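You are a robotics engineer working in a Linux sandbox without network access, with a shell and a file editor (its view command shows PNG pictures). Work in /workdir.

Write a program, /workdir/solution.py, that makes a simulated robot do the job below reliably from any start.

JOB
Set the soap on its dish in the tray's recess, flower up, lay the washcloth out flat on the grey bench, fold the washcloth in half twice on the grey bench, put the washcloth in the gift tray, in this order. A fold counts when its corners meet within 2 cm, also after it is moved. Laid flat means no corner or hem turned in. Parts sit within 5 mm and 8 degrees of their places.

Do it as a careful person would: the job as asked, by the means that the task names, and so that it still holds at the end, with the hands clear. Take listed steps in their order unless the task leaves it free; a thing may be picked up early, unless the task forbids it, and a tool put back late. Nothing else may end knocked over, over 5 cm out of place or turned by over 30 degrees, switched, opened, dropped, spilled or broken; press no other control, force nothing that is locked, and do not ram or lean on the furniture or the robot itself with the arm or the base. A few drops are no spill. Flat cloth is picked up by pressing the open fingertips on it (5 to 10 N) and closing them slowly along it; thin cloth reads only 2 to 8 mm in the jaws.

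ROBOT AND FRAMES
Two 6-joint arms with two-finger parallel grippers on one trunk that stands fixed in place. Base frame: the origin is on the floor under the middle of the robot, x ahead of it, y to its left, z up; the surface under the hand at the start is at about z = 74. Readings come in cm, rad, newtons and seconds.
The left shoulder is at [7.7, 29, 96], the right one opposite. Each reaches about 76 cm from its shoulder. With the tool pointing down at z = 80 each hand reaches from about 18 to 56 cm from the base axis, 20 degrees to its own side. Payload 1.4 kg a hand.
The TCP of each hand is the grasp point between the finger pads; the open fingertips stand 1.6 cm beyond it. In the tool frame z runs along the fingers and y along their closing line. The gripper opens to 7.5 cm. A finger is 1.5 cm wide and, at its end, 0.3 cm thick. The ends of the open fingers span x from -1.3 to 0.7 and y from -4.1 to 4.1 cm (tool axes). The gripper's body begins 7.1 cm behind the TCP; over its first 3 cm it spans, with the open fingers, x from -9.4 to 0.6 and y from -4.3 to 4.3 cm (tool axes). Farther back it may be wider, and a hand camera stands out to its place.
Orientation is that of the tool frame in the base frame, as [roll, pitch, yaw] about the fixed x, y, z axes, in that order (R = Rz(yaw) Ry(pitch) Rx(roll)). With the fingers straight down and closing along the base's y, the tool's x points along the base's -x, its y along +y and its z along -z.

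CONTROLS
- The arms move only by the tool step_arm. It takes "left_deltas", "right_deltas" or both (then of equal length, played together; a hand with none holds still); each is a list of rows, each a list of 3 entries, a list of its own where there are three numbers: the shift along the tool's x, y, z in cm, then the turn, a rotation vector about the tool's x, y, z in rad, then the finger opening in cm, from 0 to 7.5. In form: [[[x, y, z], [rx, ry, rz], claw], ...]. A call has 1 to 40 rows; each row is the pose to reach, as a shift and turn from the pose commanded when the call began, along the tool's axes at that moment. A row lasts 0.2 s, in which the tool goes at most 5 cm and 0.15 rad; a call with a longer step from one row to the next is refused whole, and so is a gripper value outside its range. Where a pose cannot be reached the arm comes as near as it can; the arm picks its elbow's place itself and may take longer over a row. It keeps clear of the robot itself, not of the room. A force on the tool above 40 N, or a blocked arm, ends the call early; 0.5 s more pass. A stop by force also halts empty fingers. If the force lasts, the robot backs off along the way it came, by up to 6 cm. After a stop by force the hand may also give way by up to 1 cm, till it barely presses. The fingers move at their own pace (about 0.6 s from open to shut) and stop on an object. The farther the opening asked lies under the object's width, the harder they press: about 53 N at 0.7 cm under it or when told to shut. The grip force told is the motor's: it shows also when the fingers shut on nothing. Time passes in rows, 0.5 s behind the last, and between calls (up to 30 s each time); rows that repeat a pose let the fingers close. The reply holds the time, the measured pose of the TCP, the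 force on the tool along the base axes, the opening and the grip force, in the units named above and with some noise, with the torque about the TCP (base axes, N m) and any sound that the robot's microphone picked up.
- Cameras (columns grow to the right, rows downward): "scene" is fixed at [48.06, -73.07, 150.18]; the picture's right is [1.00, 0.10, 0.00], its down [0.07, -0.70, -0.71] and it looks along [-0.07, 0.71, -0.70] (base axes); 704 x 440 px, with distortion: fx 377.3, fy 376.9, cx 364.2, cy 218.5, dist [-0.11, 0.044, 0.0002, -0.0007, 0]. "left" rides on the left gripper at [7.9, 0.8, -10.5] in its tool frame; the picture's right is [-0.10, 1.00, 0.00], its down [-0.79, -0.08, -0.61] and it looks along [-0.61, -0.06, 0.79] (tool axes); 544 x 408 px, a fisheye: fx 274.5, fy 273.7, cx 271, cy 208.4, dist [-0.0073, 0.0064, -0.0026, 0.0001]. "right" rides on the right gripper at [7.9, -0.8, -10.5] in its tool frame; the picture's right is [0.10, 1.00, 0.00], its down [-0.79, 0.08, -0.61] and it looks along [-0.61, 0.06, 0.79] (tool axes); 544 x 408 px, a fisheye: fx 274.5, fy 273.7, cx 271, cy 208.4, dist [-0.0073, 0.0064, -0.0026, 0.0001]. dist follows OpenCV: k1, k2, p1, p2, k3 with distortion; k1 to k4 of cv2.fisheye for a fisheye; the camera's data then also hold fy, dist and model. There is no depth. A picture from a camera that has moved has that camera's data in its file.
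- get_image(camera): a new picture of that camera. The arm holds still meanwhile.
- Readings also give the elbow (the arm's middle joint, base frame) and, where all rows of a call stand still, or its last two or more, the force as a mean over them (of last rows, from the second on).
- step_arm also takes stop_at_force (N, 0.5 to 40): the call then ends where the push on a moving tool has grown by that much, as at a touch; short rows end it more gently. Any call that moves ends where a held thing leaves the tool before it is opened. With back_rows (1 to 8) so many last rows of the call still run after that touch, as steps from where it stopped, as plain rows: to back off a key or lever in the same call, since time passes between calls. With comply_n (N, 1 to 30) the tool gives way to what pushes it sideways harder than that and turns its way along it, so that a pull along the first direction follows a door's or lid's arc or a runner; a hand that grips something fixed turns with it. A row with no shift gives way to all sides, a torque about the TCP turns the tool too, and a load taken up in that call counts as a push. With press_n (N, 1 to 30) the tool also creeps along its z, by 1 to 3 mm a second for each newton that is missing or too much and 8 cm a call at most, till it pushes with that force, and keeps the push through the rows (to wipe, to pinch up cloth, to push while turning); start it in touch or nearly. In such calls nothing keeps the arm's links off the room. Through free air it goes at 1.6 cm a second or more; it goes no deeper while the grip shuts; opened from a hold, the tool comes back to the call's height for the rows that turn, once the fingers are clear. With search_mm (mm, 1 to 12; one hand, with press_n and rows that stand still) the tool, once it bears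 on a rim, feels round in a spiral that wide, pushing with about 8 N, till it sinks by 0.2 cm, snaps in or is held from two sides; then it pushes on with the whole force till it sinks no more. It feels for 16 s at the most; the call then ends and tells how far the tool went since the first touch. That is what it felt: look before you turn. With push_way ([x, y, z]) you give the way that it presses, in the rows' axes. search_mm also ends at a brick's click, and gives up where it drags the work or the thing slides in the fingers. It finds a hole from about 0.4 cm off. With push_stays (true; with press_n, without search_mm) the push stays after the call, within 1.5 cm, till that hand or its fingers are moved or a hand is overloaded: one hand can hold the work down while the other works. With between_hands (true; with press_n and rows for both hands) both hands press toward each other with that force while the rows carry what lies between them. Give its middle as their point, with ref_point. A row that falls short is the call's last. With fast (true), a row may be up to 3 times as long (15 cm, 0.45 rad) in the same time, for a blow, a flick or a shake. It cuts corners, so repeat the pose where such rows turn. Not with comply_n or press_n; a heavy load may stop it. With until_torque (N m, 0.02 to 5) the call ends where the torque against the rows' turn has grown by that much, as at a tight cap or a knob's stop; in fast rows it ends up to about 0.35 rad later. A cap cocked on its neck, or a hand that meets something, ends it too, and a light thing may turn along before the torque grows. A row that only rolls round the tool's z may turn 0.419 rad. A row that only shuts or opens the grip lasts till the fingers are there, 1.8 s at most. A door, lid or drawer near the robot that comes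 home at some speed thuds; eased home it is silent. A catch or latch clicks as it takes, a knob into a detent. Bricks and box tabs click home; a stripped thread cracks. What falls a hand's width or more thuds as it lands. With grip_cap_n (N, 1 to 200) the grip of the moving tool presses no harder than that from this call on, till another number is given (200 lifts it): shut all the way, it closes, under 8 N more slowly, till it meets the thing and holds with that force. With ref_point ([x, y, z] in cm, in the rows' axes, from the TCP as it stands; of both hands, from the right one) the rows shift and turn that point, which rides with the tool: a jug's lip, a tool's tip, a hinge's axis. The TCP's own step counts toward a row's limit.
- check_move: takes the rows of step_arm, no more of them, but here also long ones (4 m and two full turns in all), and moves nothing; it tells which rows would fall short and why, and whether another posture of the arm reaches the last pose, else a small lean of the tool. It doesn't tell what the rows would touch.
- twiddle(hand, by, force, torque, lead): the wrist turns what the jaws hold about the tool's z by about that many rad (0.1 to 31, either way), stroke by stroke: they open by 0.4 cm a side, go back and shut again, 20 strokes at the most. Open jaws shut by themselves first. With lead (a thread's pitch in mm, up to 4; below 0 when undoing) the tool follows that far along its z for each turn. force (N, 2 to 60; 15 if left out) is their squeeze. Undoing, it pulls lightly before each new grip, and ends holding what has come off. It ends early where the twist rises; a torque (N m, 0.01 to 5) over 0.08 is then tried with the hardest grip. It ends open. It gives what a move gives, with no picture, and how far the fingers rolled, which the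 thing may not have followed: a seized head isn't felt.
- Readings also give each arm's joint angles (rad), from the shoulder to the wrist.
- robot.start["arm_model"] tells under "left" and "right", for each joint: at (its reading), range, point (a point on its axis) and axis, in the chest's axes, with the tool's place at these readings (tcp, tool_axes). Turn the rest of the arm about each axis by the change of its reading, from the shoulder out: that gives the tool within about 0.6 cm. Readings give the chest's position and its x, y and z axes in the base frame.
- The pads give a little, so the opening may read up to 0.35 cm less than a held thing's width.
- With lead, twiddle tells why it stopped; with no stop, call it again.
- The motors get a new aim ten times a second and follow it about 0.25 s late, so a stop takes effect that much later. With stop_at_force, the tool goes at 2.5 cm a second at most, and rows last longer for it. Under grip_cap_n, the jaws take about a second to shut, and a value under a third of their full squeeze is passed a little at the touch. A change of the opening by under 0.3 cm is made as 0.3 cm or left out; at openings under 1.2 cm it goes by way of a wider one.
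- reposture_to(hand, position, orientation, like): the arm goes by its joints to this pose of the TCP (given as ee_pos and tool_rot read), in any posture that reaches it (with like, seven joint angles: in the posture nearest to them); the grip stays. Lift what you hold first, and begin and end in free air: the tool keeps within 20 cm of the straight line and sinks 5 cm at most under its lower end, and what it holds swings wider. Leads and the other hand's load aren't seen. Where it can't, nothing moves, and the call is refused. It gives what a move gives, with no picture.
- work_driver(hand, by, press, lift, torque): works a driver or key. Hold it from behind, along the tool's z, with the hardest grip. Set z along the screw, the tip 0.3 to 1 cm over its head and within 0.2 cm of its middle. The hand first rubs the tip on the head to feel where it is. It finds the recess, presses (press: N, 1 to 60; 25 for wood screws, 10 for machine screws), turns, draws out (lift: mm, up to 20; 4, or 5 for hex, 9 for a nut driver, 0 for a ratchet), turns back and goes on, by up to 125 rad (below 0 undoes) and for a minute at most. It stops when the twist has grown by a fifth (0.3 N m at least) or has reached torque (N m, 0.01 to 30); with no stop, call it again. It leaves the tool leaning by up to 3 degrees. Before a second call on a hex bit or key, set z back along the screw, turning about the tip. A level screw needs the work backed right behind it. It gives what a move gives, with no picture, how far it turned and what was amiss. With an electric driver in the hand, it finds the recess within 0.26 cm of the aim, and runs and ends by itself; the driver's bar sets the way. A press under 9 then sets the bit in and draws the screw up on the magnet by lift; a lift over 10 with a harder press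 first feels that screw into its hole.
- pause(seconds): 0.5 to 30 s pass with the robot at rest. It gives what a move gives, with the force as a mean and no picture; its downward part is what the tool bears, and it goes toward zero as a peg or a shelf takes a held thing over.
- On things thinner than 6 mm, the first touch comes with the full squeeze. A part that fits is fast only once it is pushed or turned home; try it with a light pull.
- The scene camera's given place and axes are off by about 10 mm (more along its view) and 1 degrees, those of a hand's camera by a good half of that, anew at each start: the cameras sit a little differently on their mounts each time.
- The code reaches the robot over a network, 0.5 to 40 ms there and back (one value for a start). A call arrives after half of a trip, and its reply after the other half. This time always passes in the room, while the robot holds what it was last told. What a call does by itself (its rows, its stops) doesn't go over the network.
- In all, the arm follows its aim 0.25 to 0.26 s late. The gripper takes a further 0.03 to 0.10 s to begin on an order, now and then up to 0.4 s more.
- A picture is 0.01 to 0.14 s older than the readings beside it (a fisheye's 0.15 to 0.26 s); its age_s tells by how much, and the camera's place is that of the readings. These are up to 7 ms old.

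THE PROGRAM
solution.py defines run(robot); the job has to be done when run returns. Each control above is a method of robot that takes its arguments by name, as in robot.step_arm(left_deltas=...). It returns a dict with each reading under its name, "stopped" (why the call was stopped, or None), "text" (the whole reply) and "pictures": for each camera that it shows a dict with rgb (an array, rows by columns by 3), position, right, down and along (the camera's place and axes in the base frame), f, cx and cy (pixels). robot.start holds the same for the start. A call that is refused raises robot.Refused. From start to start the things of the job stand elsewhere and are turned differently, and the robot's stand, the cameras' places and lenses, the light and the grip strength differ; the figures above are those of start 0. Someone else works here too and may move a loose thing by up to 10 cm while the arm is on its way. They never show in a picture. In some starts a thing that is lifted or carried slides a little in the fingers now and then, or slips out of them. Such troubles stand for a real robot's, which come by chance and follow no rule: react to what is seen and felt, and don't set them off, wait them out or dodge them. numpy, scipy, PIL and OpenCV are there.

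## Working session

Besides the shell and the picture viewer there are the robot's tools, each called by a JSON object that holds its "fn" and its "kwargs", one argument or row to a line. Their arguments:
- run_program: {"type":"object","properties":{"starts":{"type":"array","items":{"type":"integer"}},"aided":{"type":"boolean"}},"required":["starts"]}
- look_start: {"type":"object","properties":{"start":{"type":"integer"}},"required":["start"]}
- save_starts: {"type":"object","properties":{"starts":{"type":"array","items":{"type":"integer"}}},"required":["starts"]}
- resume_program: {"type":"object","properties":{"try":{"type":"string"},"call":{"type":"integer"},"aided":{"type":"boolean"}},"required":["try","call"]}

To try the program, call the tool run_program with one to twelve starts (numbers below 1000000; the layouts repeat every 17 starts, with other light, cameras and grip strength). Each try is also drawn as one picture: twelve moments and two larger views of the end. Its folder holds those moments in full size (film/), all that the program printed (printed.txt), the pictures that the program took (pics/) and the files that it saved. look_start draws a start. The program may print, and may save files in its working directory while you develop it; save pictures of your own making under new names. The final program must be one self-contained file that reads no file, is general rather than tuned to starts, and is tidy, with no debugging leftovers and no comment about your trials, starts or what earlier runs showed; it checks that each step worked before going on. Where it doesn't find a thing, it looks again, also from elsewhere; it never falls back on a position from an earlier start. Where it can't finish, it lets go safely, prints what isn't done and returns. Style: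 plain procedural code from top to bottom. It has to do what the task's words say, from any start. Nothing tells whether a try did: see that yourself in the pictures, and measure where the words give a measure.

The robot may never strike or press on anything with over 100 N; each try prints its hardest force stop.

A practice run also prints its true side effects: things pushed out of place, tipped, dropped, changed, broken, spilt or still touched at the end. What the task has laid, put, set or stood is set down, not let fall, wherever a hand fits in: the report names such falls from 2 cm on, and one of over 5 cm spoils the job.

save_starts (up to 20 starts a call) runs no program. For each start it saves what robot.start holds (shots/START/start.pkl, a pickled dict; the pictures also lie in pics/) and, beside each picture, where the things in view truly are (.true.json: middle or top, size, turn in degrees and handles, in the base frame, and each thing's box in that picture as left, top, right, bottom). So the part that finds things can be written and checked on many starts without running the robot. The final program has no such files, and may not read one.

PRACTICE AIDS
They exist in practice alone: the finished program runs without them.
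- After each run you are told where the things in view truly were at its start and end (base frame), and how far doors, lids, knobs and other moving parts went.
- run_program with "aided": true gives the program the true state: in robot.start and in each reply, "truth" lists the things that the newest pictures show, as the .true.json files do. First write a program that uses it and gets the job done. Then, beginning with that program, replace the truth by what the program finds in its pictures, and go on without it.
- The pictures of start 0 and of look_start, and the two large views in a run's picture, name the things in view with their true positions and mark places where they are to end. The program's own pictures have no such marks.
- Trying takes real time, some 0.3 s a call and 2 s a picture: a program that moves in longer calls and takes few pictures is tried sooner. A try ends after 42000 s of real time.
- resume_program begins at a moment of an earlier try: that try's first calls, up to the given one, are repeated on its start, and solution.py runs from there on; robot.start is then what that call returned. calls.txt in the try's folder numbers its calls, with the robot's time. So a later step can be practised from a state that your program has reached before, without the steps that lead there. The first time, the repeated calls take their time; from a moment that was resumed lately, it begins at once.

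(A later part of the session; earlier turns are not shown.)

```bash
cd /workdir && cat src/10_head.py src/20_arm.py src/30_cam.py
```

```text
"""Packs a gift tray: dish into the recess, soap onto the dish, washcloth spread, folded twice, laid in.

Lengths are in cm, angles of poses in degrees. A pose is [x, y, z, yaw, pitch, roll, opening] of the
point between the fingertips; yaw 0 closes along the base's y, pitch leans the tips forward.
"""
import cv2
import numpy as np
from scipy.ndimage import gaussian_filter1d, map_coordinates
from scipy.optimize import least_squares
from scipy.spatial.transform import Rotation

HANDS = ("left", "right")
SIDE = {"left": 1.0, "right": -1.0}
UP = np.array([0.0, 0.0, 1.0])
OPEN = 7.5
BENCH_Z = 74.0

# The arm's links and the joint ranges that plans keep to (azimuth, shoulder, elbow, three of the wrist).
SHOULDER_OUT, UPPER_ARM, FOREARM, ELBOW_BEND = 2.0, 26.4, 25.224, 0.2402
WRIST_LINK, TOOL_ASIDE, TOOL_LENGTH = 7.4, 4.4, 16.63
JOINT_LOW = np.array([-2.0, -1.40, 0.75, -1.48, -1.40, -2.0])
JOINT_HIGH = np.array([2.0, 1.95, 2.90, 1.48, 1.40, 2.0])
HOME_JOINTS = np.array([0.0, 0.75, 1.55, 0.84, 0.0, 0.0])
FINGERTIP = np.array([0.45, 0.0, 1.6])
FINGERTIP_SPAN = 7.84

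# The gripper's outermost points from its fingertips, and the robot's cross-beam that they must keep off.
GRIPPER = np.array([[7.5, 0, -12.1], [0.2, 4.3, -8.7], [0.2, -4.3, -8.7], [-9.8, 4.3, -8.7], [-9.8, -4.3, -8.7]])
BEAM_FRONT, BEAM_TOP = 18.7, 86.2
REST = {"left": [21.0, 32.0, 94.0, 0.0], "right": [20.0, -40.0, 92.0, -35.0]}

# The things' sizes; places in the tray are given in its own axes, from the middle of its foot.
TRAY_SIZE = np.array([29.6, 21.2, 3.4])
BOARD_SIZE = np.array([22.0, 11.0, 0.9])
RECESS = np.array([-10.35, 0.0, 2.9])
COMPARTMENT, COMPARTMENT_SIDE, DIVIDER_AT = np.array([4.2, 0.0, 0.6]), 19.6, -5.8
DISH_SIZE = np.array([5.6, 8.6, 2.5])
DISH_BASE, DISH_SLATS, DISH_BAR = 1.5, 1.9, 1.1
SOAP_RADIUS, SOAP_HEIGHT = 2.5, 2.4
CLOTH_SIDE, CLOTH_LAYER = 29.3, 0.28

state = {}
arms = {}
world = {}


class GiveUp(Exception):
    """A step could not be done."""


class Mishap(Exception):
    """The cloth did not come out as meant and has to be taken up anew."""


# ---------------------------------------------------------------- geometry

def spin(vector):
    return Rotation.from_rotvec(vector).as_matrix()


def spin_of(matrix):
    return Rotation.from_matrix(matrix).as_rotvec()


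def yawed(degrees):
    return spin(UP * np.radians(degrees))


def heading(vector):
    return np.degrees(np.arctan2(vector[1], vector[0]))


def towards(degrees):
    return np.array([np.cos(np.radians(degrees)), np.sin(np.radians(degrees))])


def wrap(degrees, period=360.0):
    return (degrees + period / 2) % period - period / 2


def length(vector):
    return np.linalg.norm(vector, axis=-1)


def unit(vector):
    return vector / (length(vector)[..., None] + 1e-9)


def ramp(values, zero, one):
    return np.clip((values - zero) / (one - zero), 0.0, 1.0)


def across(vector):
    """A level direction turned a quarter turn to the left."""
    return np.array([-vector[1], vector[0]])


def tool_axes(yaw, pitch, roll):
    lean = Rotation.from_euler("xyz", [roll, -pitch, yaw], degrees=True).as_matrix()
    return lean @ np.diag([-1.0, 1.0, -1.0])


def tool_angles(axes):
    roll, pitch, yaw = Rotation.from_matrix(axes @ np.diag([-1.0, 1.0, -1.0])).as_euler("xyz", degrees=True)
    return np.array([yaw, -pitch, roll])


def outward(hand, place):
    """The heading from the arm's shoulder to a place."""
    return heading(np.asarray(place)[:2] - arms[hand]["base"][:2])


def forward_kinematics(hand, joints):
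    azimuth, shoulder, elbow, pitch, swing, roll = (np.asarray(joints)[..., i, None] for i in range(6))
    out = np.concatenate([np.cos(azimuth), np.sin(azimuth), 0 * azimuth], -1)
    lean, forearm = np.pi - shoulder - elbow - pitch, shoulder + elbow - ELBOW_BEND
    link = np.sin(lean) * out - np.cos(lean) * UP
    hinge = np.cos(lean) * out + np.sin(lean) * UP
    wrist = (arms[hand]["base"] + WRIST_LINK * link
             + (SHOULDER_OUT + UPPER_ARM * np.sin(shoulder) + FOREARM * np.sin(forearm)) * out
             + (UPPER_ARM * np.cos(shoulder) + FOREARM * np.cos(forearm)) * UP)
    z = np.cos(swing) * link + np.sin(swing) * np.cross(UP, out)
    x = -np.cos(roll) * hinge - np.sin(roll) * np.cross(hinge, z)
    return wrist + TOOL_ASIDE * x + TOOL_LENGTH * z, np.stack([x, np.cross(z, x), z], -1)


def inverse_kinematics(hand, place, axes):
    x, z = axes[:, 0], axes[:, 2]
    wrist = place - TOOL_ASIDE * x - TOOL_LENGTH * z - arms[hand]["base"]
    azimuth = np.arctan2(wrist[1], wrist[0])
    out = np.array([np.cos(azimuth), np.sin(azimuth), 0.0])
    lean = np.arctan2(z @ out, -z[2])
    far = wrist @ out - SHOULDER_OUT - WRIST_LINK * np.sin(lean)
    high = wrist[2] + WRIST_LINK * np.cos(lean)
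    bend = np.arccos(np.clip((far ** 2 + high ** 2 - UPPER_ARM ** 2 - FOREARM ** 2) / (2 * UPPER_ARM * FOREARM), -1, 1))
    shoulder = np.arctan2(far, high) - np.arctan2(FOREARM * np.sin(bend), UPPER_ARM + FOREARM * np.cos(bend))
    hinge = np.cos(lean) * out + np.sin(lean) * UP
    return np.array([azimuth, shoulder, bend + ELBOW_BEND, np.pi - lean - shoulder - bend - ELBOW_BEND,
                     np.arcsin(z[1] * out[0] - z[0] * out[1]), np.arctan2(-x @ np.cross(hinge, z), -x @ hinge)])


def joint_error(joints, errors):
    """True less read joint angles: a constant offset and a sag under the arm's weight."""
    _, shoulder, elbow, pitch, swing, _ = np.moveaxis(np.asarray(joints), -1, 0)
    at_wrist = np.sin(shoulder + elbow + pitch) * np.cos(swing)
    at_elbow = at_wrist + 2.6 * np.sin(shoulder + elbow - ELBOW_BEND)
    at_swing = np.cos(shoulder + elbow + pitch) * np.sin(swing)
    load = np.stack([at_elbow + 4 * np.sin(shoulder), at_elbow, at_wrist, at_swing], -1)
    none = 0 * load[..., :1]
    return errors[:6] + np.concatenate([none, load * errors[6:10], none], -1)


def base_error(hand, errors):
    """The tilt and shift of the whole arm, the shift being given for the tool in its home posture."""
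    tilt, home = spin(np.r_[errors[13:15], 0.0]), HOME_JOINTS
    read, bent = forward_kinematics(hand, np.array([home, home + joint_error(home, errors)]))[0]
    return tilt, read + errors[10:13] - tilt @ bent


def true_kinematics(hand, joints, errors):
    tilt, shift = base_error(hand, errors)
    place, axes = forward_kinematics(hand, joints + joint_error(joints, errors))
    return tilt @ place + shift, tilt @ axes


def set_errors(hand, errors):
    arms[hand].update(errors=errors, base_error=base_error(hand, errors))


def read_tool(hand):
    readings = state["readings"]
    return np.array(readings[hand + "_ee_pos"]), Rotation.from_euler("xyz", readings[hand + "_tool_rot"]).as_matrix()


def read_joints(hand):
    return inverse_kinematics(hand, *read_tool(hand))


def true_tool(hand):
    """Where the fingertips are now, and the tool's axes, with the arm's errors taken out."""
    place, axes = true_kinematics(hand, read_joints(hand), arms[hand]["errors"])
    return place + axes @ arms[hand]["tip"], axes


def true_pose(hand):
    place, axes = true_tool(hand)
    return np.r_[place, tool_angles(axes), arms[hand]["aim"][6]]


def joints_for(hand, pose, lean=0.0):
    """The joint readings that bring the fingertips to a pose, leant outward by so many degrees."""
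    along = towards(outward(hand, pose))
    axes = spin(np.radians(lean) * np.array([along[1], -along[0], 0.0])) @ tool_axes(*pose[3:6])
    tilt, shift = arms[hand]["base_error"]
    joints = inverse_kinematics(hand, (pose[:3] - axes @ arms[hand]["tip"] - shift) @ tilt, tilt.T @ axes)
    return joints - joint_error(joints - joint_error(joints, arms[hand]["errors"]), arms[hand]["errors"])


def reachable(hand, pose, lean=0.0, margin=0.0):
    joints = joints_for(hand, np.asarray(pose, float), lean)
    return bool(np.all(joints > JOINT_LOW + margin) and np.all(joints < JOINT_HIGH - margin))


def needed_lean(hand, pose):
    """The least lean, outward or else inward, with which the arm reaches a pose, or None."""
    if reachable(hand, pose):
        return 0.0
    for lean in (*range(5, 95, 5), *range(-5, -35, -5)):
        if reachable(hand, pose, lean):
            short, enough = lean - 5.0 * np.sign(lean), float(lean)
            while abs(enough - short) > 0.2:
                middle = (short + enough) / 2
                short, enough = (short, middle) if reachable(hand, pose, middle) else (middle, enough)
            return enough
    return None


def clear_of_beam(pose, margin=0.0):
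    points = pose[:3] + GRIPPER @ tool_axes(*pose[3:6]).T
    return bool(np.all((points[:, 0] > BEAM_FRONT + margin) | (points[:, 2] > BEAM_TOP + margin / 3)))


def pitched(hand, pose, most=40):
    """The pose with the least further pitch that the arm reaches it with, or None."""
    for pitch in np.arange(pose[4], most + 0.1, 2.0):
        trial = np.r_[pose[:4], pitch, pose[5:]]
        if reachable(hand, trial, margin=0.02) and clear_of_beam(trial):
            return trial
    return None


def pose_at(place, z, yaw, pitch=0.0, roll=0.0, opening=0.0):
    return np.r_[place[0], place[1], z, yaw, pitch, roll, opening]


def shifted(pose, shift):
    return pose + np.r_[shift, np.zeros(7 - len(shift))]


def raised(pose, height):
    return shifted(pose, UP * height)


def opened(pose, opening):
    return np.r_[pose[:6], opening]


# ---------------------------------------------------------------- motion

def begin(robot):
    state.update(robot=robot, readings=dict(robot.start), bench_tint={})
    world.clear()
    chest = np.array(robot.start["chest position"])
    for hand in HANDS:
        points = np.array(robot.start["arm_model"][hand]["point"])
        arms[hand] = {"base": np.round(chest + [points[0, 0], points[0, 1], points[1, 2]], 1),
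                      "tip": FINGERTIP, "aim": np.r_[np.zeros(6), robot.start[hand + "_finger_gap"]]}
        set_errors(hand, ERROR_MEAN)
        take_bearings(hand)


def take_bearings(hand):
    """Goes on from the measured pose, where the commanded one is not known."""
    arms[hand].update(sent=read_tool(hand), aim=true_pose(hand))


def aim_of(hand):
    return arms[hand]["aim"].copy()


def opening_of(hand):
    return state["readings"][hand + "_finger_gap"]


def line(start, goal, step=4.0):
    """Rows from one pose to another, at most a step apart."""
    change = goal - start
    count = int(np.ceil(max(length(change[:3]) / step, np.abs(change[3:6]).sum() / (1.7 * max(step, 2.0)), 1.0)))
    return [start + change * (i + 1) / count for i in range(count)]


def through(start, goals, step=4.0):
    rows = []
    for goal in goals:
        rows += line(rows[-1] if rows else start, goal, step)
    return rows


def stretched(rows, start, count):
    """The same path in so many rows."""
    path = np.array([start] + list(rows))
    at = np.linspace(0, len(rows), count + 1)[1:]
    return list(np.array([np.interp(at, np.arange(len(path)), column) for column in path.T]).T)


def commands_for(paths):
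    """Turns poses into the arms' own terms, with rows put in where a step would be too long."""
    count = max(len(rows) for rows in paths.values())
    joints = {}
    for hand, rows in paths.items():
        joints[hand] = [np.r_[inverse_kinematics(hand, *arms[hand]["sent"]), arms[hand]["aim"][6]]]
        for pose in stretched(rows, arms[hand]["aim"], count):
            lean = needed_lean(hand, pose)
            if lean is None:
                raise GiveUp(f"the {hand} hand does not reach {np.round(pose[:4])}")
            joints[hand].append(np.r_[joints_for(hand, pose, lean), pose[6]])
    parts = np.ones(count)
    for hand in paths:
        places, axes = forward_kinematics(hand, np.array(joints[hand])[:, :6])
        turns = length(spin_of(axes[1:] @ axes[:-1].transpose(0, 2, 1)))
        bends = np.abs(np.diff(joints[hand], axis=0))[:, :6].max(1)
        parts = np.ceil(np.max([parts, turns / 0.13, bends / 0.16, length(np.diff(places, axis=0)) / 4.6], 0))
    at = np.concatenate([i + np.arange(1, n + 1) / n for i, n in enumerate(parts)])
    commands = {}
    for hand in paths:
        rows = np.array([np.interp(at, np.arange(count + 1), column) for column in np.array(joints[hand]).T]).T
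        commands[hand] = (*forward_kinematics(hand, rows[:, :6]), rows[:, 6])
    return commands


def play(paths, **options):
    """Runs rows of poses for one hand or both. Returns why the arm stopped early, or None."""
    commands = commands_for(paths)
    count = len(next(iter(commands.values()))[2])
    size = 40 if options else 20
    for first in range(0, count, size):
        deltas = {}
        for hand, (places, axes, openings) in commands.items():
            place, frame = arms[hand]["sent"]
            span = range(first, min(first + size, count))
            deltas[hand + "_deltas"] = [[((places[i] - place) @ frame).round(2).tolist(),
                                         spin_of(frame.T @ axes[i]).round(4).tolist(),
                                         float(openings[i].clip(0, OPEN).round(2))] for i in span]
            arms[hand]["sent"] = places[span[-1]], axes[span[-1]]
            arms[hand]["aim"] = opened(paths[hand][-1], openings[span[-1]])
        reply = state["robot"].step_arm(**deltas, **options)
        state["readings"].update(reply)
        reason = reply["stopped"] or next((key for key in reply if "out of reach" in key), None)
        if reason:
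            for hand in paths:
                take_bearings(hand)
            return reason
    return None


def move(hand, *goals, step=4.0, **options):
    return play({hand: through(aim_of(hand), goals, step)}, **options)


def move_both(goals, step=4.0):
    return play({hand: line(aim_of(hand), goal, step) for hand, goal in goals.items()})


def set_opening(hand, opening, **options):
    return play({hand: [opened(aim_of(hand), opening)]}, **options)


def come_to_rest(hand):
    for _ in range(4):
        before = read_joints(hand)
        state["readings"].update(state["robot"].pause(seconds=0.5))
        if np.abs(read_joints(hand) - before).max() < 0.02:
            break


def settle(hand, goal, within=0.15, tries=3, from_here=False):
    """Moves to a pose in free air and works off what the joints' friction leaves. Tells whether it got there."""
    if not from_here and move(hand, goal, step=2.0):
        return False
    for _ in range(tries):
        miss = goal[:3] - true_tool(hand)[0]
        if length(miss) < within or length(miss) > 2.5 or move(hand, shifted(aim_of(hand), 0.8 * miss)):
            break
    return length(goal[:3] - true_tool(hand)[0]) < within + 0.7


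def press(hand, force, rows, **options):
    """Pushes straight down with a force while the hand goes through these rows."""
    down = (-UP @ arms[hand]["sent"][1]).tolist()
    play({hand: rows}, press_n=force, push_way=down, **options)
    take_bearings(hand)
    place, axes = arms[hand]["sent"]
    arms[hand]["sent"] = place - UP * force / 12.0, axes
    arms[hand]["aim"][2] -= force / 12.0


def lift_off(hand, height, step=1.0):
    """Rises from a touch, after which the arm's command is known again."""
    move(hand, raised(aim_of(hand), height), step=step)
    place, axes = read_tool(hand)
    arms[hand].update(sent=(place, axes), aim=true_pose(hand))


def rest_pose(hand):
    return np.r_[REST[hand], 0.0, 0.0, arms[hand]["aim"][6]]


def travel(hand, goal, height=86.0):
    """Goes to a pose by way of a height that clears all that lies on the bench."""
    start = aim_of(hand)
    legs = [raised(start, height - start[2])] if start[2] < height - 0.5 else []
    legs += [raised(goal, height - goal[2])] if goal[2] < height - 0.5 else []
    return move(hand, *legs, goal)


def park(*hands):
    for hand in hands:
        if length(aim_of(hand)[:3] - rest_pose(hand)[:3]) > 1.0:
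            travel(hand, rest_pose(hand))


# ---------------------------------------------------------------- pictures

def to_pixels(lens, points):
    """Pixels of points given in the camera's own axes."""
    k = lens["dist"]
    if lens["model"] == "fisheye":
        radius = np.hypot(points[..., 0], points[..., 1]) + 1e-9
        angle = np.arctan2(radius, points[..., 2])
        square = angle ** 2
        scale = angle * (1 + square * (k[0] + square * (k[1] + square * (k[2] + square * k[3])))) / radius
        x, y = points[..., 0] * scale, points[..., 1] * scale
    else:
        depth = np.maximum(points[..., 2], 1e-3)
        a, b = np.clip(points[..., 0] / depth, -2, 2), np.clip(points[..., 1] / depth, -2, 2)
        square = a * a + b * b
        scale = 1 + square * (k[0] + square * (k[1] + square * k[4]))
        x = a * scale + 2 * k[2] * a * b + k[3] * (square + 2 * a * a)
        y = b * scale + k[2] * (square + 2 * b * b) + 2 * k[3] * a * b
    return np.stack([lens["f"] * x + lens["cx"], lens["fy"] * y + lens["cy"]], -1)


def project(view, points):
    return to_pixels(view, (np.asarray(points) - view["eye"]) @ view["frame"])


def sight_lines(view, pixels):
    """The directions, in the base frame, that pixels look along."""
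    pixels = np.asarray(pixels, np.float64)
    matrix = np.array([[view["f"], 0, view["cx"]], [0, view["fy"], view["cy"]], [0, 0, 1]])
    undistort = cv2.fisheye.undistortPoints if view["model"] == "fisheye" else cv2.undistortPoints
    flat = undistort(pixels.reshape(-1, 1, 2), matrix, np.array(view["dist"], np.float64)).reshape(-1, 2)
    return (unit(np.c_[flat, np.ones(len(flat))]) @ view["frame"].T).reshape(pixels.shape[:-1] + (3,))


def on_level(view, pixels, z):
    lines = sight_lines(view, pixels)
    return view["eye"] + lines * ((z - view["eye"][2]) / np.minimum(lines[..., 2:], -1e-3))


def sample(image, pixels):
    return map_coordinates(image, [pixels[..., 1], pixels[..., 0]], order=1, mode="nearest")


def in_picture(view, pixels, border=3):
    height, width = view["gray"].shape
    return ((pixels[..., 0] > border) & (pixels[..., 0] < width - 1 - border)
            & (pixels[..., 1] > border) & (pixels[..., 1] < height - 1 - border))


def camera_errors(camera):
    return state.get("scene_errors", np.zeros(6)) if camera == "scene" else arms[camera]["errors"]


def camera_place(view, errors):
    """A camera's true place and axes, given the errors of its mount and of the arm that carries it."""
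    eye, frame = view["mount"]
    eye, frame = eye + errors[-6:-3], spin(errors[-3:]) @ frame
    if view["camera"] == "scene":
        return eye, frame
    place, axes = true_kinematics(view["camera"], view["joints"], errors)
    return place + axes @ eye, axes @ frame


def make_view(camera, picture):
    """A picture with its camera's true place and its colours as tints against the bench's."""
    view = {key: picture[key] for key in ("f", "fy", "cx", "cy", "dist", "model")}
    eye = np.array(picture["position"])
    frame = spin(spin_of(np.array([picture["right"], picture["down"], picture["along"]]).T))
    view.update(camera=camera, mount=(eye, frame))
    if camera != "scene":
        place, axes = read_tool(camera)
        mount = arms[camera].setdefault("mount", ((eye - place) @ axes, axes.T @ frame))
        view.update(mount=mount, joints=read_joints(camera), opening=opening_of(camera))
    view["eye"], view["frame"] = camera_place(view, camera_errors(camera))
    rgb = picture["rgb"].astype(np.float32)
    smooth = np.log(cv2.GaussianBlur(rgb, (0, 0), 0.8) + 5)
    tint = smooth[..., :2] - smooth[..., 1:]
    gray = rgb.mean(2)
    if camera not in state["bench_tint"]:
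        state["bench_tint"][camera] = bench_tint(tint, gray)
    bench = state["bench_tint"][camera]
    red, yellow = tint[..., 0] - bench[0], tint[..., 1] - bench[1]
    view.update(rgb=rgb * np.exp([-bench[0], 0, bench[1]]).astype(np.float32), gray=gray, red=red, yellow=yellow)
    view["wood"] = (red > 0.12) & (yellow > 0.16) & (gray > 25)
    view["cloth"] = ramp(yellow, 0.07, 0.22) * (red < 0.08) * (gray > 20) * (rgb[..., 0] < 248)
    rosy = ramp(red - 0.7 * yellow, 0.08, 0.16) * (gray > 20)
    view["dish"] = np.minimum(rosy, ramp(yellow, 0.11, 0.22))
    view["soap"] = np.min([rosy, ramp(yellow, 0.24, 0.12), ramp(red, 0.13, 0.22)], 0)
    view["bench"] = (np.abs(red) < 0.055) & (np.abs(yellow) < 0.09) & (gray > 30)
    level = cv2.GaussianBlur(gray, (0, 0), 1.0)
    dark = (level < 68) & (yellow < 0.14) & (red < 0.25) & ((cv2.GaussianBlur(red, (0, 0), 1.5) > 0.04) | (level < 30))
    thin = np.ones((2, 2) if camera == "scene" else (5, 5), np.uint8)
    view["dark"] = cv2.dilate(cv2.morphologyEx(dark.astype(np.uint8), cv2.MORPH_OPEN, thin), np.ones((5, 5), np.uint8))
    view["glare"] = (rgb[..., 0] > 243) * ramp(yellow, 0.2, 0.1) * ramp(red, -0.03, 0.03)
    return view


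def bench_tint(tint, gray):
    """The bench is the greenest of the large grey areas."""
    grey = tint[(gray > 70) & (gray < 235) & (np.abs(tint[..., 1] - 0.04) < 0.12) & (np.abs(tint[..., 0] + 0.05) < 0.2)]
    greenest = grey[grey[:, 0] < np.percentile(grey[:, 0], 10) + 0.04]
    return np.median(greenest, 0)


def look(camera):
    if camera != "scene":
        come_to_rest(camera)
    return make_view(camera, state["robot"].get_image(camera=camera)["pictures"][camera])


def top_view(view, layer, grid, z):
    """A layer of a picture as it lies on a level; where the picture does not reach it is NaN."""
    pixels = project(view, np.dstack([grid, np.full(grid.shape[:2], z)])).astype(np.float32)
    return cv2.remap(np.asarray(layer, np.float32), pixels[..., 0], pixels[..., 1], cv2.INTER_LINEAR,
                     borderValue=(np.nan,) * 3)


def make_grid(low, high, cell):
    return np.dstack(np.meshgrid(np.arange(low[0], high[0], cell), np.arange(low[1], high[1], cell), indexing="ij"))


# ---------------------------------------------------------------- boxes and their outlines

def placed(place, points):
    """Points of a thing that stands at [x, y, z of its foot, yaw], in the base frame."""
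    return np.asarray(points) @ yawed(place[3]).T + place[:3]


def box_outline(size, eye, step):
    """Points on a box's outline as seen from an eye (in the box's axes), with the edges' directions."""
    half, middle = size / 2, UP * size[2] / 2
    eye = eye - middle
    points, directions = [], []
    for a in range(3):
        b, c = (a + 1) % 3, (a + 2) % 3
        for sign_b, sign_c in ((1, 1), (1, -1), (-1, 1), (-1, -1)):
            if (sign_b * eye[b] > half[b]) != (sign_c * eye[c] > half[c]):
                edge = np.zeros((max(int((size[a] - 0.6) / step), 1), 3))
                edge[:, a] = np.linspace(-1, 1, len(edge) + 2)[1:-1] * (half[a] - 0.2)
                edge[:, b], edge[:, c] = sign_b * half[b], sign_c * half[c]
                points.append(edge + middle)
                directions.append(np.tile(np.eye(3)[a], (len(edge), 1)))
    return np.vstack(points), np.vstack(directions)


def outline_in(view, place, size, step=0.8):
    """A box's outline points, their pixels and the outward normals there."""
    points, directions = box_outline(size, (view["eye"] - place[:3]) @ yawed(place[3]), step)
    pixels = project(view, placed(place, points))
    along = unit(project(view, placed(place, points + 0.05 * directions)) - pixels)
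    normals = np.c_[along[:, 1], -along[:, 0]]
    inward = project(view, placed(place, points + 0.02 * (UP * size[2] / 2 - points))) - pixels
    return points, pixels, normals * -np.sign((inward * normals).sum(1, keepdims=True))


def steepest_fall(layer, pixels, normals, reach, allowed=None):
    """Along each normal, the pixel where a layer falls most steeply, and by how much a pixel."""
    steps = np.arange(-reach - 2, reach + 2.01, 0.5)
    probes = pixels[:, None] + steps[None, :, None] * normals[:, None]
    fall = -2 * gaussian_filter1d(sample(layer, probes), 2, axis=1, order=1)
    merit = fall * (1 - 0.3 * np.abs(steps) / (reach + 2))
    if allowed is not None:
        merit = merit * allowed(probes, normals[:, None])
    rows, best = np.arange(len(pixels)), merit.argmax(1).clip(1, len(steps) - 2)
    before, peak, after = (fall[rows, best + i] for i in (-1, 0, 1))
    shift = np.clip(0.5 * (before - after) / np.minimum(before - 2 * peak + after, -1e-6), -1, 1)
    return probes[rows, best] + 0.5 * shift[:, None] * normals, merit[rows, best]


def wood_edges(view, place, size, reach):
    """The outline points of a wooden box that are seen, with their normals and the pixels found."""
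    points, pixels, normals = outline_in(view, place, size)
    wood = view["wood"].astype(np.float32)
    found, merit = steepest_fall(
        view["rgb"][..., 0] - view["rgb"][..., 2], pixels, normals, reach,
        lambda probes, out: (sample(wood, probes + 4 * out) < 0.5) & (sample(wood, probes - 2 * out) > 0.5))
    good = (merit > 4) & in_picture(view, pixels) & in_picture(view, found) & (sample(view["dark"], found) == 0)
    return points[good], normals[good], found[good]


def find_box(views, size, avoid=None):
    """Searches the bench for a wooden box: wood inside its rim and none outside. Gives its place and score."""
    cell, band = 0.5, 1.5
    grid = make_grid((5, -75), (90, 70), cell)
    wood = sum(np.nan_to_num(top_view(view, view["wood"], grid, BENCH_Z + 0.7 * size[2]), nan=0.3) for view in views)
    wood = wood / len(views) * (length(np.abs(grid) - [6, 20]) < 75)
    if avoid is not None:
        wood[(np.abs((grid - avoid[:2]) @ yawed(avoid[3])[:2, :2]) < TRAY_SIZE[:2] / 2 + 4).all(2)] = 0
    patch = make_grid((-23, -23), (23 + cell / 2,) * 2, cell)
    best = (None, -np.inf)
    for yaw in range(-90, 90, 3):
        beyond = (np.abs(patch @ yawed(yaw)[:2, :2]) - size[:2] / 2).max(2)
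        inside, outside = beyond < -0.5, (beyond > 0.8) & (beyond < 0.8 + 2 * band)
        kernel = (inside / inside.sum() - outside / outside.sum()).astype(np.float32)
        scores = cv2.filter2D(wood, -1, kernel, borderType=cv2.BORDER_CONSTANT)
        at = np.unravel_index(scores.argmax(), scores.shape)
        if scores[at] > best[1]:
            best = np.r_[grid[at], BENCH_Z, yaw], scores[at]
    return best


def refine_box(views, place, size, reaches=(12, 6, 3)):
    """Fits a wooden box's place on the bench to its outline. Gives the place and the share of it that fits."""
    def misses(change, edges):
        trial = place + np.insert(change, 2, 0)
        return np.concatenate([((project(view, placed(trial, points)) - found) * normals).sum(1)
                               for view, (points, normals, found) in zip(views, edges)] + [0.01 * change])

    for reach in reaches:
        edges = [wood_edges(view, place, size, reach) for view in views]
        fit = least_squares(misses, np.zeros(3), args=(edges,), loss="cauchy", f_scale=max(0.7, reach / 5))
        place = place + np.insert(fit.x, 2, 0)
    whole = sum(len(outline_in(view, place, size)[0]) for view in views)
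    return place, np.sum(np.abs(fit.fun[:-3]) < 1.5) / whole
```

```bash
cd /workdir && cat src/40_cal.py src/45_find.py
```

```text
# ---------------------------------------------------------------- calibration

# Expected errors of an arm: six joint offsets, four sags, its shift and tilt, its camera's shift and turn.
ERROR_MEAN = np.r_[np.zeros(6), 0.002, -0.003, 0.011, 0.008, np.zeros(4), -0.015, np.zeros(6)]
ERROR_SPREAD = np.r_[0.007, 0.018, 0.018, 0.07, 0.03, 0.06, 0.003, 0.006, 0.012, 0.01,
                     [0.6] * 3, 0.006, 0.012, [0.6] * 3, [0.007] * 3]
SCENE_SPREAD = np.r_[[1.2] * 3, [0.015] * 3]

# Views of a wooden box: yaw against the arm's heading, pitch, roll and the camera's distance.
SURVEY = ((0, 5, 0, 33), (75, 5, 12, 27), (30, 20, -12, 28), (0, -5, 0, 23), (-30, 20, 12, 25), (-75, 5, -12, 27))


def viewing_pose(hand, target, yaw, pitch, roll, distance):
    """A pose from which the hand's camera has a target in the part of its picture clear of the fingers."""
    axes = tool_axes(outward(hand, target) + yaw, pitch, roll)
    eye = target[:3] - distance * axes @ [-0.28, 0, 0.96]
    tip = eye - axes @ ([7.9, 0, -10.5] - FINGERTIP)
    tip = np.clip(tip, [24, -46, 84], [70, max(30.0, target[1]), 108])
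    return np.r_[tip, outward(hand, tip) + yaw, pitch, roll, arms[hand]["aim"][6]]


def rough_wrist_offsets(hand, views, boxes):
    """The offsets of the wrist's joints that best bring the boxes' outlines onto the wood's."""
    blurred = [cv2.GaussianBlur(view["wood"].astype(np.float32), (0, 0), 4) for view in views]
    outlines = [[(placed(place, points), normals) for place, size in boxes
                 for points, _, normals in [outline_in(view, place, size, 1.5)]] for view in views]

    def score(errors):
        total = 0.0
        for view, wood, outline in zip(views, blurred, outlines):
            eye, frame = camera_place(view, errors)
            for points, normals in outline:
                pixels = to_pixels(view, (points - eye) @ frame)
                contrast = sample(wood, pixels - 7 * normals) - sample(wood, pixels + 7 * normals)
                total += contrast @ in_picture(view, pixels)
        return total

    errors = arms[hand]["errors"].copy()
    for joint in (3, 4, 5, 3, 4, 5):
        trials = [np.r_[errors[:joint], offset, errors[joint + 1:]] for offset in np.arange(-0.16, 0.161, 0.01)]
        errors = max(trials, key=score)
    return errors


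def adjust(views, boxes):
    """Fits the errors of arms and cameras, and the boxes' places, to the outlines in all the views."""
    spans = {"left": slice(0, 21), "right": slice(21, 42), "scene": slice(42, 48)}
    mean = np.r_[ERROR_MEAN, ERROR_MEAN, np.zeros(6 + 3 * len(boxes))]
    spread = np.r_[ERROR_SPREAD, ERROR_SPREAD, SCENE_SPREAD, [3.0, 3.0, 5.0] * len(boxes)]
    values = np.r_[arms["left"]["errors"], arms["right"]["errors"], camera_errors("scene"), mean[48:]]

    def box_places(values):
        return [place + np.insert(values[48 + 3 * i:51 + 3 * i], 2, 0) for i, (place, _) in enumerate(boxes)]

    def view_misses(view, edges, values):
        eye, frame = camera_place(view, values[spans[view["camera"]]])
        return np.concatenate([((to_pixels(view, (placed(place, points) - eye) @ frame) - found) * normals).sum(1)
                               for place, (points, normals, found) in zip(box_places(values), edges)])

    for reach in (20, 14, 10, 6, 4, 3, 3, 3):
        normal, gradient, fitting = np.diag(spread ** -2), (values - mean) / spread ** 2, []
        for view in views:
            view["eye"], view["frame"] = camera_place(view, values[spans[view["camera"]]])
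            edges = [wood_edges(view, place, size, reach) for place, (_, size) in zip(box_places(values), boxes)]
            misses = view_misses(view, edges, values)
            slopes = np.zeros((len(misses), len(values)))
            for i in np.r_[np.arange(48)[spans[view["camera"]]], 48:len(values)]:
                slopes[:, i] = (view_misses(view, edges, values + 1e-4 * np.eye(len(values))[i]) - misses) / 1e-4
            weights = 0.25 / (1 + (misses / (reach / 3)) ** 2) / max(1.0, reach / 4)
            normal += slopes.T @ (weights[:, None] * slopes)
            gradient += slopes.T @ (weights * misses)
            fitting.append(np.sum(np.abs(misses) < 1.5) / max(len(misses), 20))
        values = values - np.linalg.solve(normal, gradient)
    for hand in HANDS:
        set_errors(hand, values[spans[hand]])
    state["scene_errors"] = values[spans["scene"]]
    for view in views:
        view["eye"], view["frame"] = camera_place(view, camera_errors(view["camera"]))
    return box_places(values), np.array(fitting)


def find_fingertips(hand, views):
    """Measures the point between the fingertips in the tool's axes, from views with the fingers open."""
    stack = np.percentile([view["gray"] / np.median(view["gray"][:150]) for view in views], 70, axis=0)
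    eye, frame = views[0]["mount"]
    errors = arms[hand]["errors"]
    camera = dict(views[0], eye=eye + errors[-6:-3], frame=spin(errors[-3:]) @ frame)
    tips = []
    for side in (-1, 1):
        left, top = (project(camera, FINGERTIP + [0, side * FINGERTIP_SPAN / 2, 0]) - [35, 35]).astype(int)
        patch = cv2.resize(stack[top:top + 75, left:left + 70].astype(np.float32), None, fx=4, fy=4,
                           interpolation=cv2.INTER_CUBIC)
        level = (np.percentile(patch, 2) + np.median(patch)) / 2
        _, labels, stats, _ = cv2.connectedComponentsWithStats((patch < level).astype(np.uint8))
        rows, columns = np.nonzero(labels == 1 + stats[1:, cv2.CC_STAT_AREA].argmax())
        end = rows < rows.min() + 12
        tips.append((np.array([columns[end].mean(), rows.min() + 1.0]) + 0.5) / 4 - 0.5 + [left, top])
    first, second = sight_lines(camera, tips)
    far_first, far_second = np.linalg.lstsq(np.c_[-first, second], [0, FINGERTIP_SPAN, 0], rcond=None)[0]
    return camera["eye"] + (far_first * first + far_second * second) / 2


def survey_boxes():
    """Finds the tray and the board roughly: from the fixed camera, and failing that from the hands."""
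    views = [look("scene")]
    for attempt in range(3):
        tray, tray_score = find_box(views, TRAY_SIZE)
        board, board_score = find_box(views, BOARD_SIZE, avoid=tray)
        if min(tray_score, board_score) > 0.5:
            break
        move_both({hand: np.r_[28 + 6 * attempt, 24 * SIDE[hand], 106, 0, 15, 0, OPEN] for hand in HANDS})
        views = [look(hand) for hand in HANDS]
    if tray_score < 0.35:
        raise GiveUp("the tray was not found")
    boxes = [(tray, TRAY_SIZE)] + [(board, BOARD_SIZE)] * int(board_score > 0.35)
    return [(refine_box(views, place, size)[0], size) for place, size in boxes]


def calibrate():
    """Learns how arms and cameras err by looking at the tray and the board from many postures."""
    move_both({hand: opened(rest_pose(hand), OPEN) for hand in HANDS})
    for _ in range(3):
        boxes = survey_boxes()
        views = [look("scene")]
        middle = (boxes[0][0] + boxes[-1][0]) / 2
        for hand in HANDS:
            own = max((place for place, _ in boxes), key=lambda place: place[1] * SIDE[hand])
            poses = [viewing_pose(hand, own, *angles) for angles in SURVEY]
            poses += [np.r_[middle[0] + ahead, middle[1] + aside * SIDE[hand], z, yaw * SIDE[hand], pitch, 0, OPEN]
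                      for ahead, aside, z, yaw, pitch in ((-2, 8, 86, -10, 10), (-6, -4, 92, -50, 15), (-10, 6, 103, -15, 12))]
            own_views = []
            for pose in poses:
                if needed_lean(hand, pose) is not None and not move(hand, pose):
                    own_views.append(look(hand))
            park(hand)
            set_errors(hand, rough_wrist_offsets(hand, own_views, boxes))
            views += own_views
        places, fitting = adjust(views, boxes)
        if np.mean(fitting > 0.6) > 0.75:
            break
    else:
        raise GiveUp("the cameras' views of the tray do not agree")
    world.update(tray=np.r_[places[0][:3], wrap(places[0][3], 180)], board=places[1] if len(places) > 1 else None)
    world["front"] = find_front_edge(views[0])
    for hand in HANDS:
        arms[hand]["tip"] = find_fingertips(hand, [view for view in views if view["camera"] == hand])
        arms[hand]["aim"] = true_pose(hand)


# ---------------------------------------------------------------- seeing the bench, the dish and the soap

MAP_CELL = 0.2
MAP = make_grid((10, -60), (80, 55), MAP_CELL)


def mapped(view, layer, z):
    """A picture's layer on the map of the bench; NaN where the robot hides it or the picture ends."""
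    return top_view(view, np.where(view["dark"] > 0, np.nan, view[layer]), MAP, z)


def on_map(layer, points):
    return map_coordinates(np.asarray(layer, np.float32), np.moveaxis((np.asarray(points)[..., :2] - MAP[0, 0]) / MAP_CELL, -1, 0),
                           order=1, mode="nearest")


def distance_to(mask):
    return cv2.distanceTransform((~mask).astype(np.uint8), cv2.DIST_L2, 5) * MAP_CELL


def beyond_box(points, place, size):
    """How far points lie outside a box's ground plan."""
    return (np.abs((np.asarray(points)[..., :2] - place[:2]) @ yawed(place[3])[:2, :2]) - size[:2] / 2).max(-1)


def on_tray(offset, tray=None):
    """The place that lies at an offset in the tray's own axes."""
    tray = world["tray"] if tray is None else tray
    return np.r_[placed(tray, offset), tray[3]]


def find_front_edge(view):
    bare = np.nan_to_num(top_view(view, view["bench"], MAP, BENCH_Z)).mean(1)
    rise = gaussian_filter1d(bare, 3, order=1)
    return MAP[np.argmax(rise * (MAP[:, 0, 0] < world["tray"][0] - 12)), 0, 0]


def follow_box(view, name, size):
    """Follows the tray or the board in a picture if it has been moved."""
    place, share = refine_box([view], world[name], size, (4, 3))
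    if share < 0.45:
        found, score = find_box([view], size, avoid=world["tray"] if name == "board" else None)
        if score > 0.4:
            place, share = max((place, share), refine_box([view], found, size), key=lambda fit: fit[1])
    change = length(place[:2] - world[name][:2]) + abs(wrap(place[3] - world[name][3], 180)) / 4
    if share > 0.3 and change > 0.6:
        world[name] = np.r_[place[:3], world[name][3] + wrap(place[3] - world[name][3], 180)]


def check_boxes():
    """Takes a picture with the fixed camera and checks the places of the tray and the board in it."""
    view = look("scene")
    follow_box(view, "tray", TRAY_SIZE)
    if world["board"] is not None:
        follow_box(view, "board", BOARD_SIZE)
    return view


def level_under(thing, place):
    """The height of what a thing at this place would stand on."""
    if beyond_box(place, world["tray"], TRAY_SIZE) < 0:
        if length(place[:2] - on_tray(RECESS)[:2]) < 2.0:
            return BENCH_Z + RECESS[2] + DISH_SLATS * (thing == "soap")
        in_compartment = (place[:2] - world["tray"][:2]) @ towards(world["tray"][3]) > DIVIDER_AT
        return BENCH_Z + (COMPARTMENT[2] if in_compartment else TRAY_SIZE[2])
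    on_board = world["board"] is not None and beyond_box(place, world["board"], BOARD_SIZE) < 0
    return BENCH_Z + BOARD_SIZE[2] * on_board


def beyond_thing(thing, points, heights):
    """How far points, in a thing's own axes, lie outside its sections at these heights."""
    if thing == "soap":
        return length(points) - SOAP_RADIUS
    outside = (np.abs(points) - DISH_SIZE[:2] / 2).max(-1)
    between_bars = DISH_SIZE[1] / 2 - DISH_BAR - np.abs(points[..., 1])
    return np.where(heights[:, None] > DISH_SLATS - 0.1, np.maximum(outside, between_bars), outside)


def fit_thing(view, thing, place, free_height=False):
    """Fits the dish's or the soap's silhouette to a picture. Gives its place and how well the two overlap."""
    top = SOAP_HEIGHT if thing == "soap" else DISH_SIZE[2]
    rim = BENCH_Z + TRAY_SIZE[2] - place[2]
    sunk = rim if 0 < rim < 0.7 and beyond_box(place, world["tray"], TRAY_SIZE) < 0 else 0.0
    heights = np.r_[np.linspace(sunk, 1.75, 5), 2.1, top]
    place = np.array(place, float)
    for blur in (0.8, 0.3, 0.0):
        middle = place[:3] + UP * top / 2
        scale = length(middle - view["eye"]) / view["f"]
        steps = np.linspace(-1, 1, 61) * (7.5 if thing == "dish" else 5.0) / scale
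        pixels = project(view, middle) + np.dstack(np.meshgrid(steps, steps)).reshape(-1, 2)
        known = in_picture(view, pixels, 1) & (sample(view["dark"], pixels) == 0)
        if thing == "dish":
            known &= sample(view["soap"], pixels) < 0.3
        if known.sum() < 300 or (middle - view["eye"]) @ view["frame"][:, 2] < 3:
            return place, 0.0
        seen = sample(view[thing], pixels)
        if thing == "soap":
            seen = np.maximum(seen, sample(view["glare"], pixels))
            seen = cv2.morphologyEx(seen.reshape(61, 61), cv2.MORPH_CLOSE, np.ones((5, 5))).ravel()
        seen, lines = seen[known], sight_lines(view, pixels[known])
        slants = lines[:, :2] / np.minimum(lines[:, 2:], -0.05)

        def drawn(trial):
            points = view["eye"][:2] + slants * (trial[2] + heights - view["eye"][2])[:, None, None]
            outside = beyond_thing(thing, (points - trial[:2]) @ yawed(trial[3])[:2, :2], heights).min(0)
            return 0.5 - 0.5 * np.tanh(outside / (blur + 1.2 * scale))

        free = np.array([1, 1, free_height and blur < 0.5, 10 * (thing == "dish")])
        fit = least_squares(lambda change: np.r_[drawn(place + change * free) - seen, 0.1 * change], np.zeros(4),
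                            diff_step=1e-3, ftol=1e-4, max_nfev=25)
        place += fit.x * free
    return place, np.minimum(drawn(place), seen).sum() / max(np.maximum(drawn(place), seen).sum(), 100.0)


def spot_thing(view, thing):
    """The place of the dish or the soap in a picture, or None."""
    mask = (mapped(view, thing, BENCH_Z + 2.0) > 0.5) & (MAP[..., 0] > world["front"] - 1)
    mask = cv2.morphologyEx(mask.astype(np.uint8), cv2.MORPH_CLOSE, np.ones((5, 5), np.uint8))
    count, labels, stats, _ = cv2.connectedComponentsWithStats(mask)
    areas = stats[:, cv2.CC_STAT_AREA] * MAP_CELL ** 2
    fits = []
    for label in [i for i in np.argsort(-areas) if i > 0 and 8 < areas[i] < 160][:4]:
        pixel = project(view, np.r_[MAP[labels == label].mean(0), BENCH_Z + 2.0])
        place = on_level(view, pixel, BENCH_Z + 4.5)
        if beyond_box(place, world["tray"], TRAY_SIZE) > 0:
            place = on_level(view, pixel, BENCH_Z + 1.2)
        for yaw in (0, 60, 120) if thing == "dish" else (0,):
            found, _ = fit_thing(view, thing, np.r_[place[:2], level_under(thing, place), yaw])
            fits.append(fit_thing(view, thing, np.r_[found[:2], level_under(thing, found), found[3]]))
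    fits = [fit for fit in fits if fit[1] > 0.7 and fit[0][0] > world["front"]]
    return max(fits, key=lambda fit: fit[1])[0] if fits else None


def lookouts(hand):
    """Poses from which a hand's camera overlooks its side of the bench."""
    return [np.r_[x, y * SIDE[hand], 104, yaw * SIDE[hand], pitch, 0, OPEN]
            for x, y, yaw, pitch in ((30, 22, 0, 0), (44, 14, -10, 15), (52, 26, 0, 25))]


def find_thing(thing):
    """Looks for the dish or the soap with the fixed camera and then with the hands'. Gives its place or None."""
    park(*HANDS)
    place = spot_thing(check_boxes(), thing)
    for hand in HANDS:
        for pose in lookouts(hand):
            if place is None:
                move(hand, pose)
                place = spot_thing(look(hand), thing)
        park(hand)
    return place


def shows_flower(view, soap):
    """Whether the soap's upper face has a pattern of light and dark."""
    patch = make_grid((-1.7, -1.7), (1.7, 1.7), 0.1)
    face = top_view(view, view["gray"], soap[:2] + patch, soap[2] + SOAP_HEIGHT)[length(patch) < 1.7]
    return np.nanpercentile(face, 10) < 0.8 * np.nanpercentile(face, 90)
```

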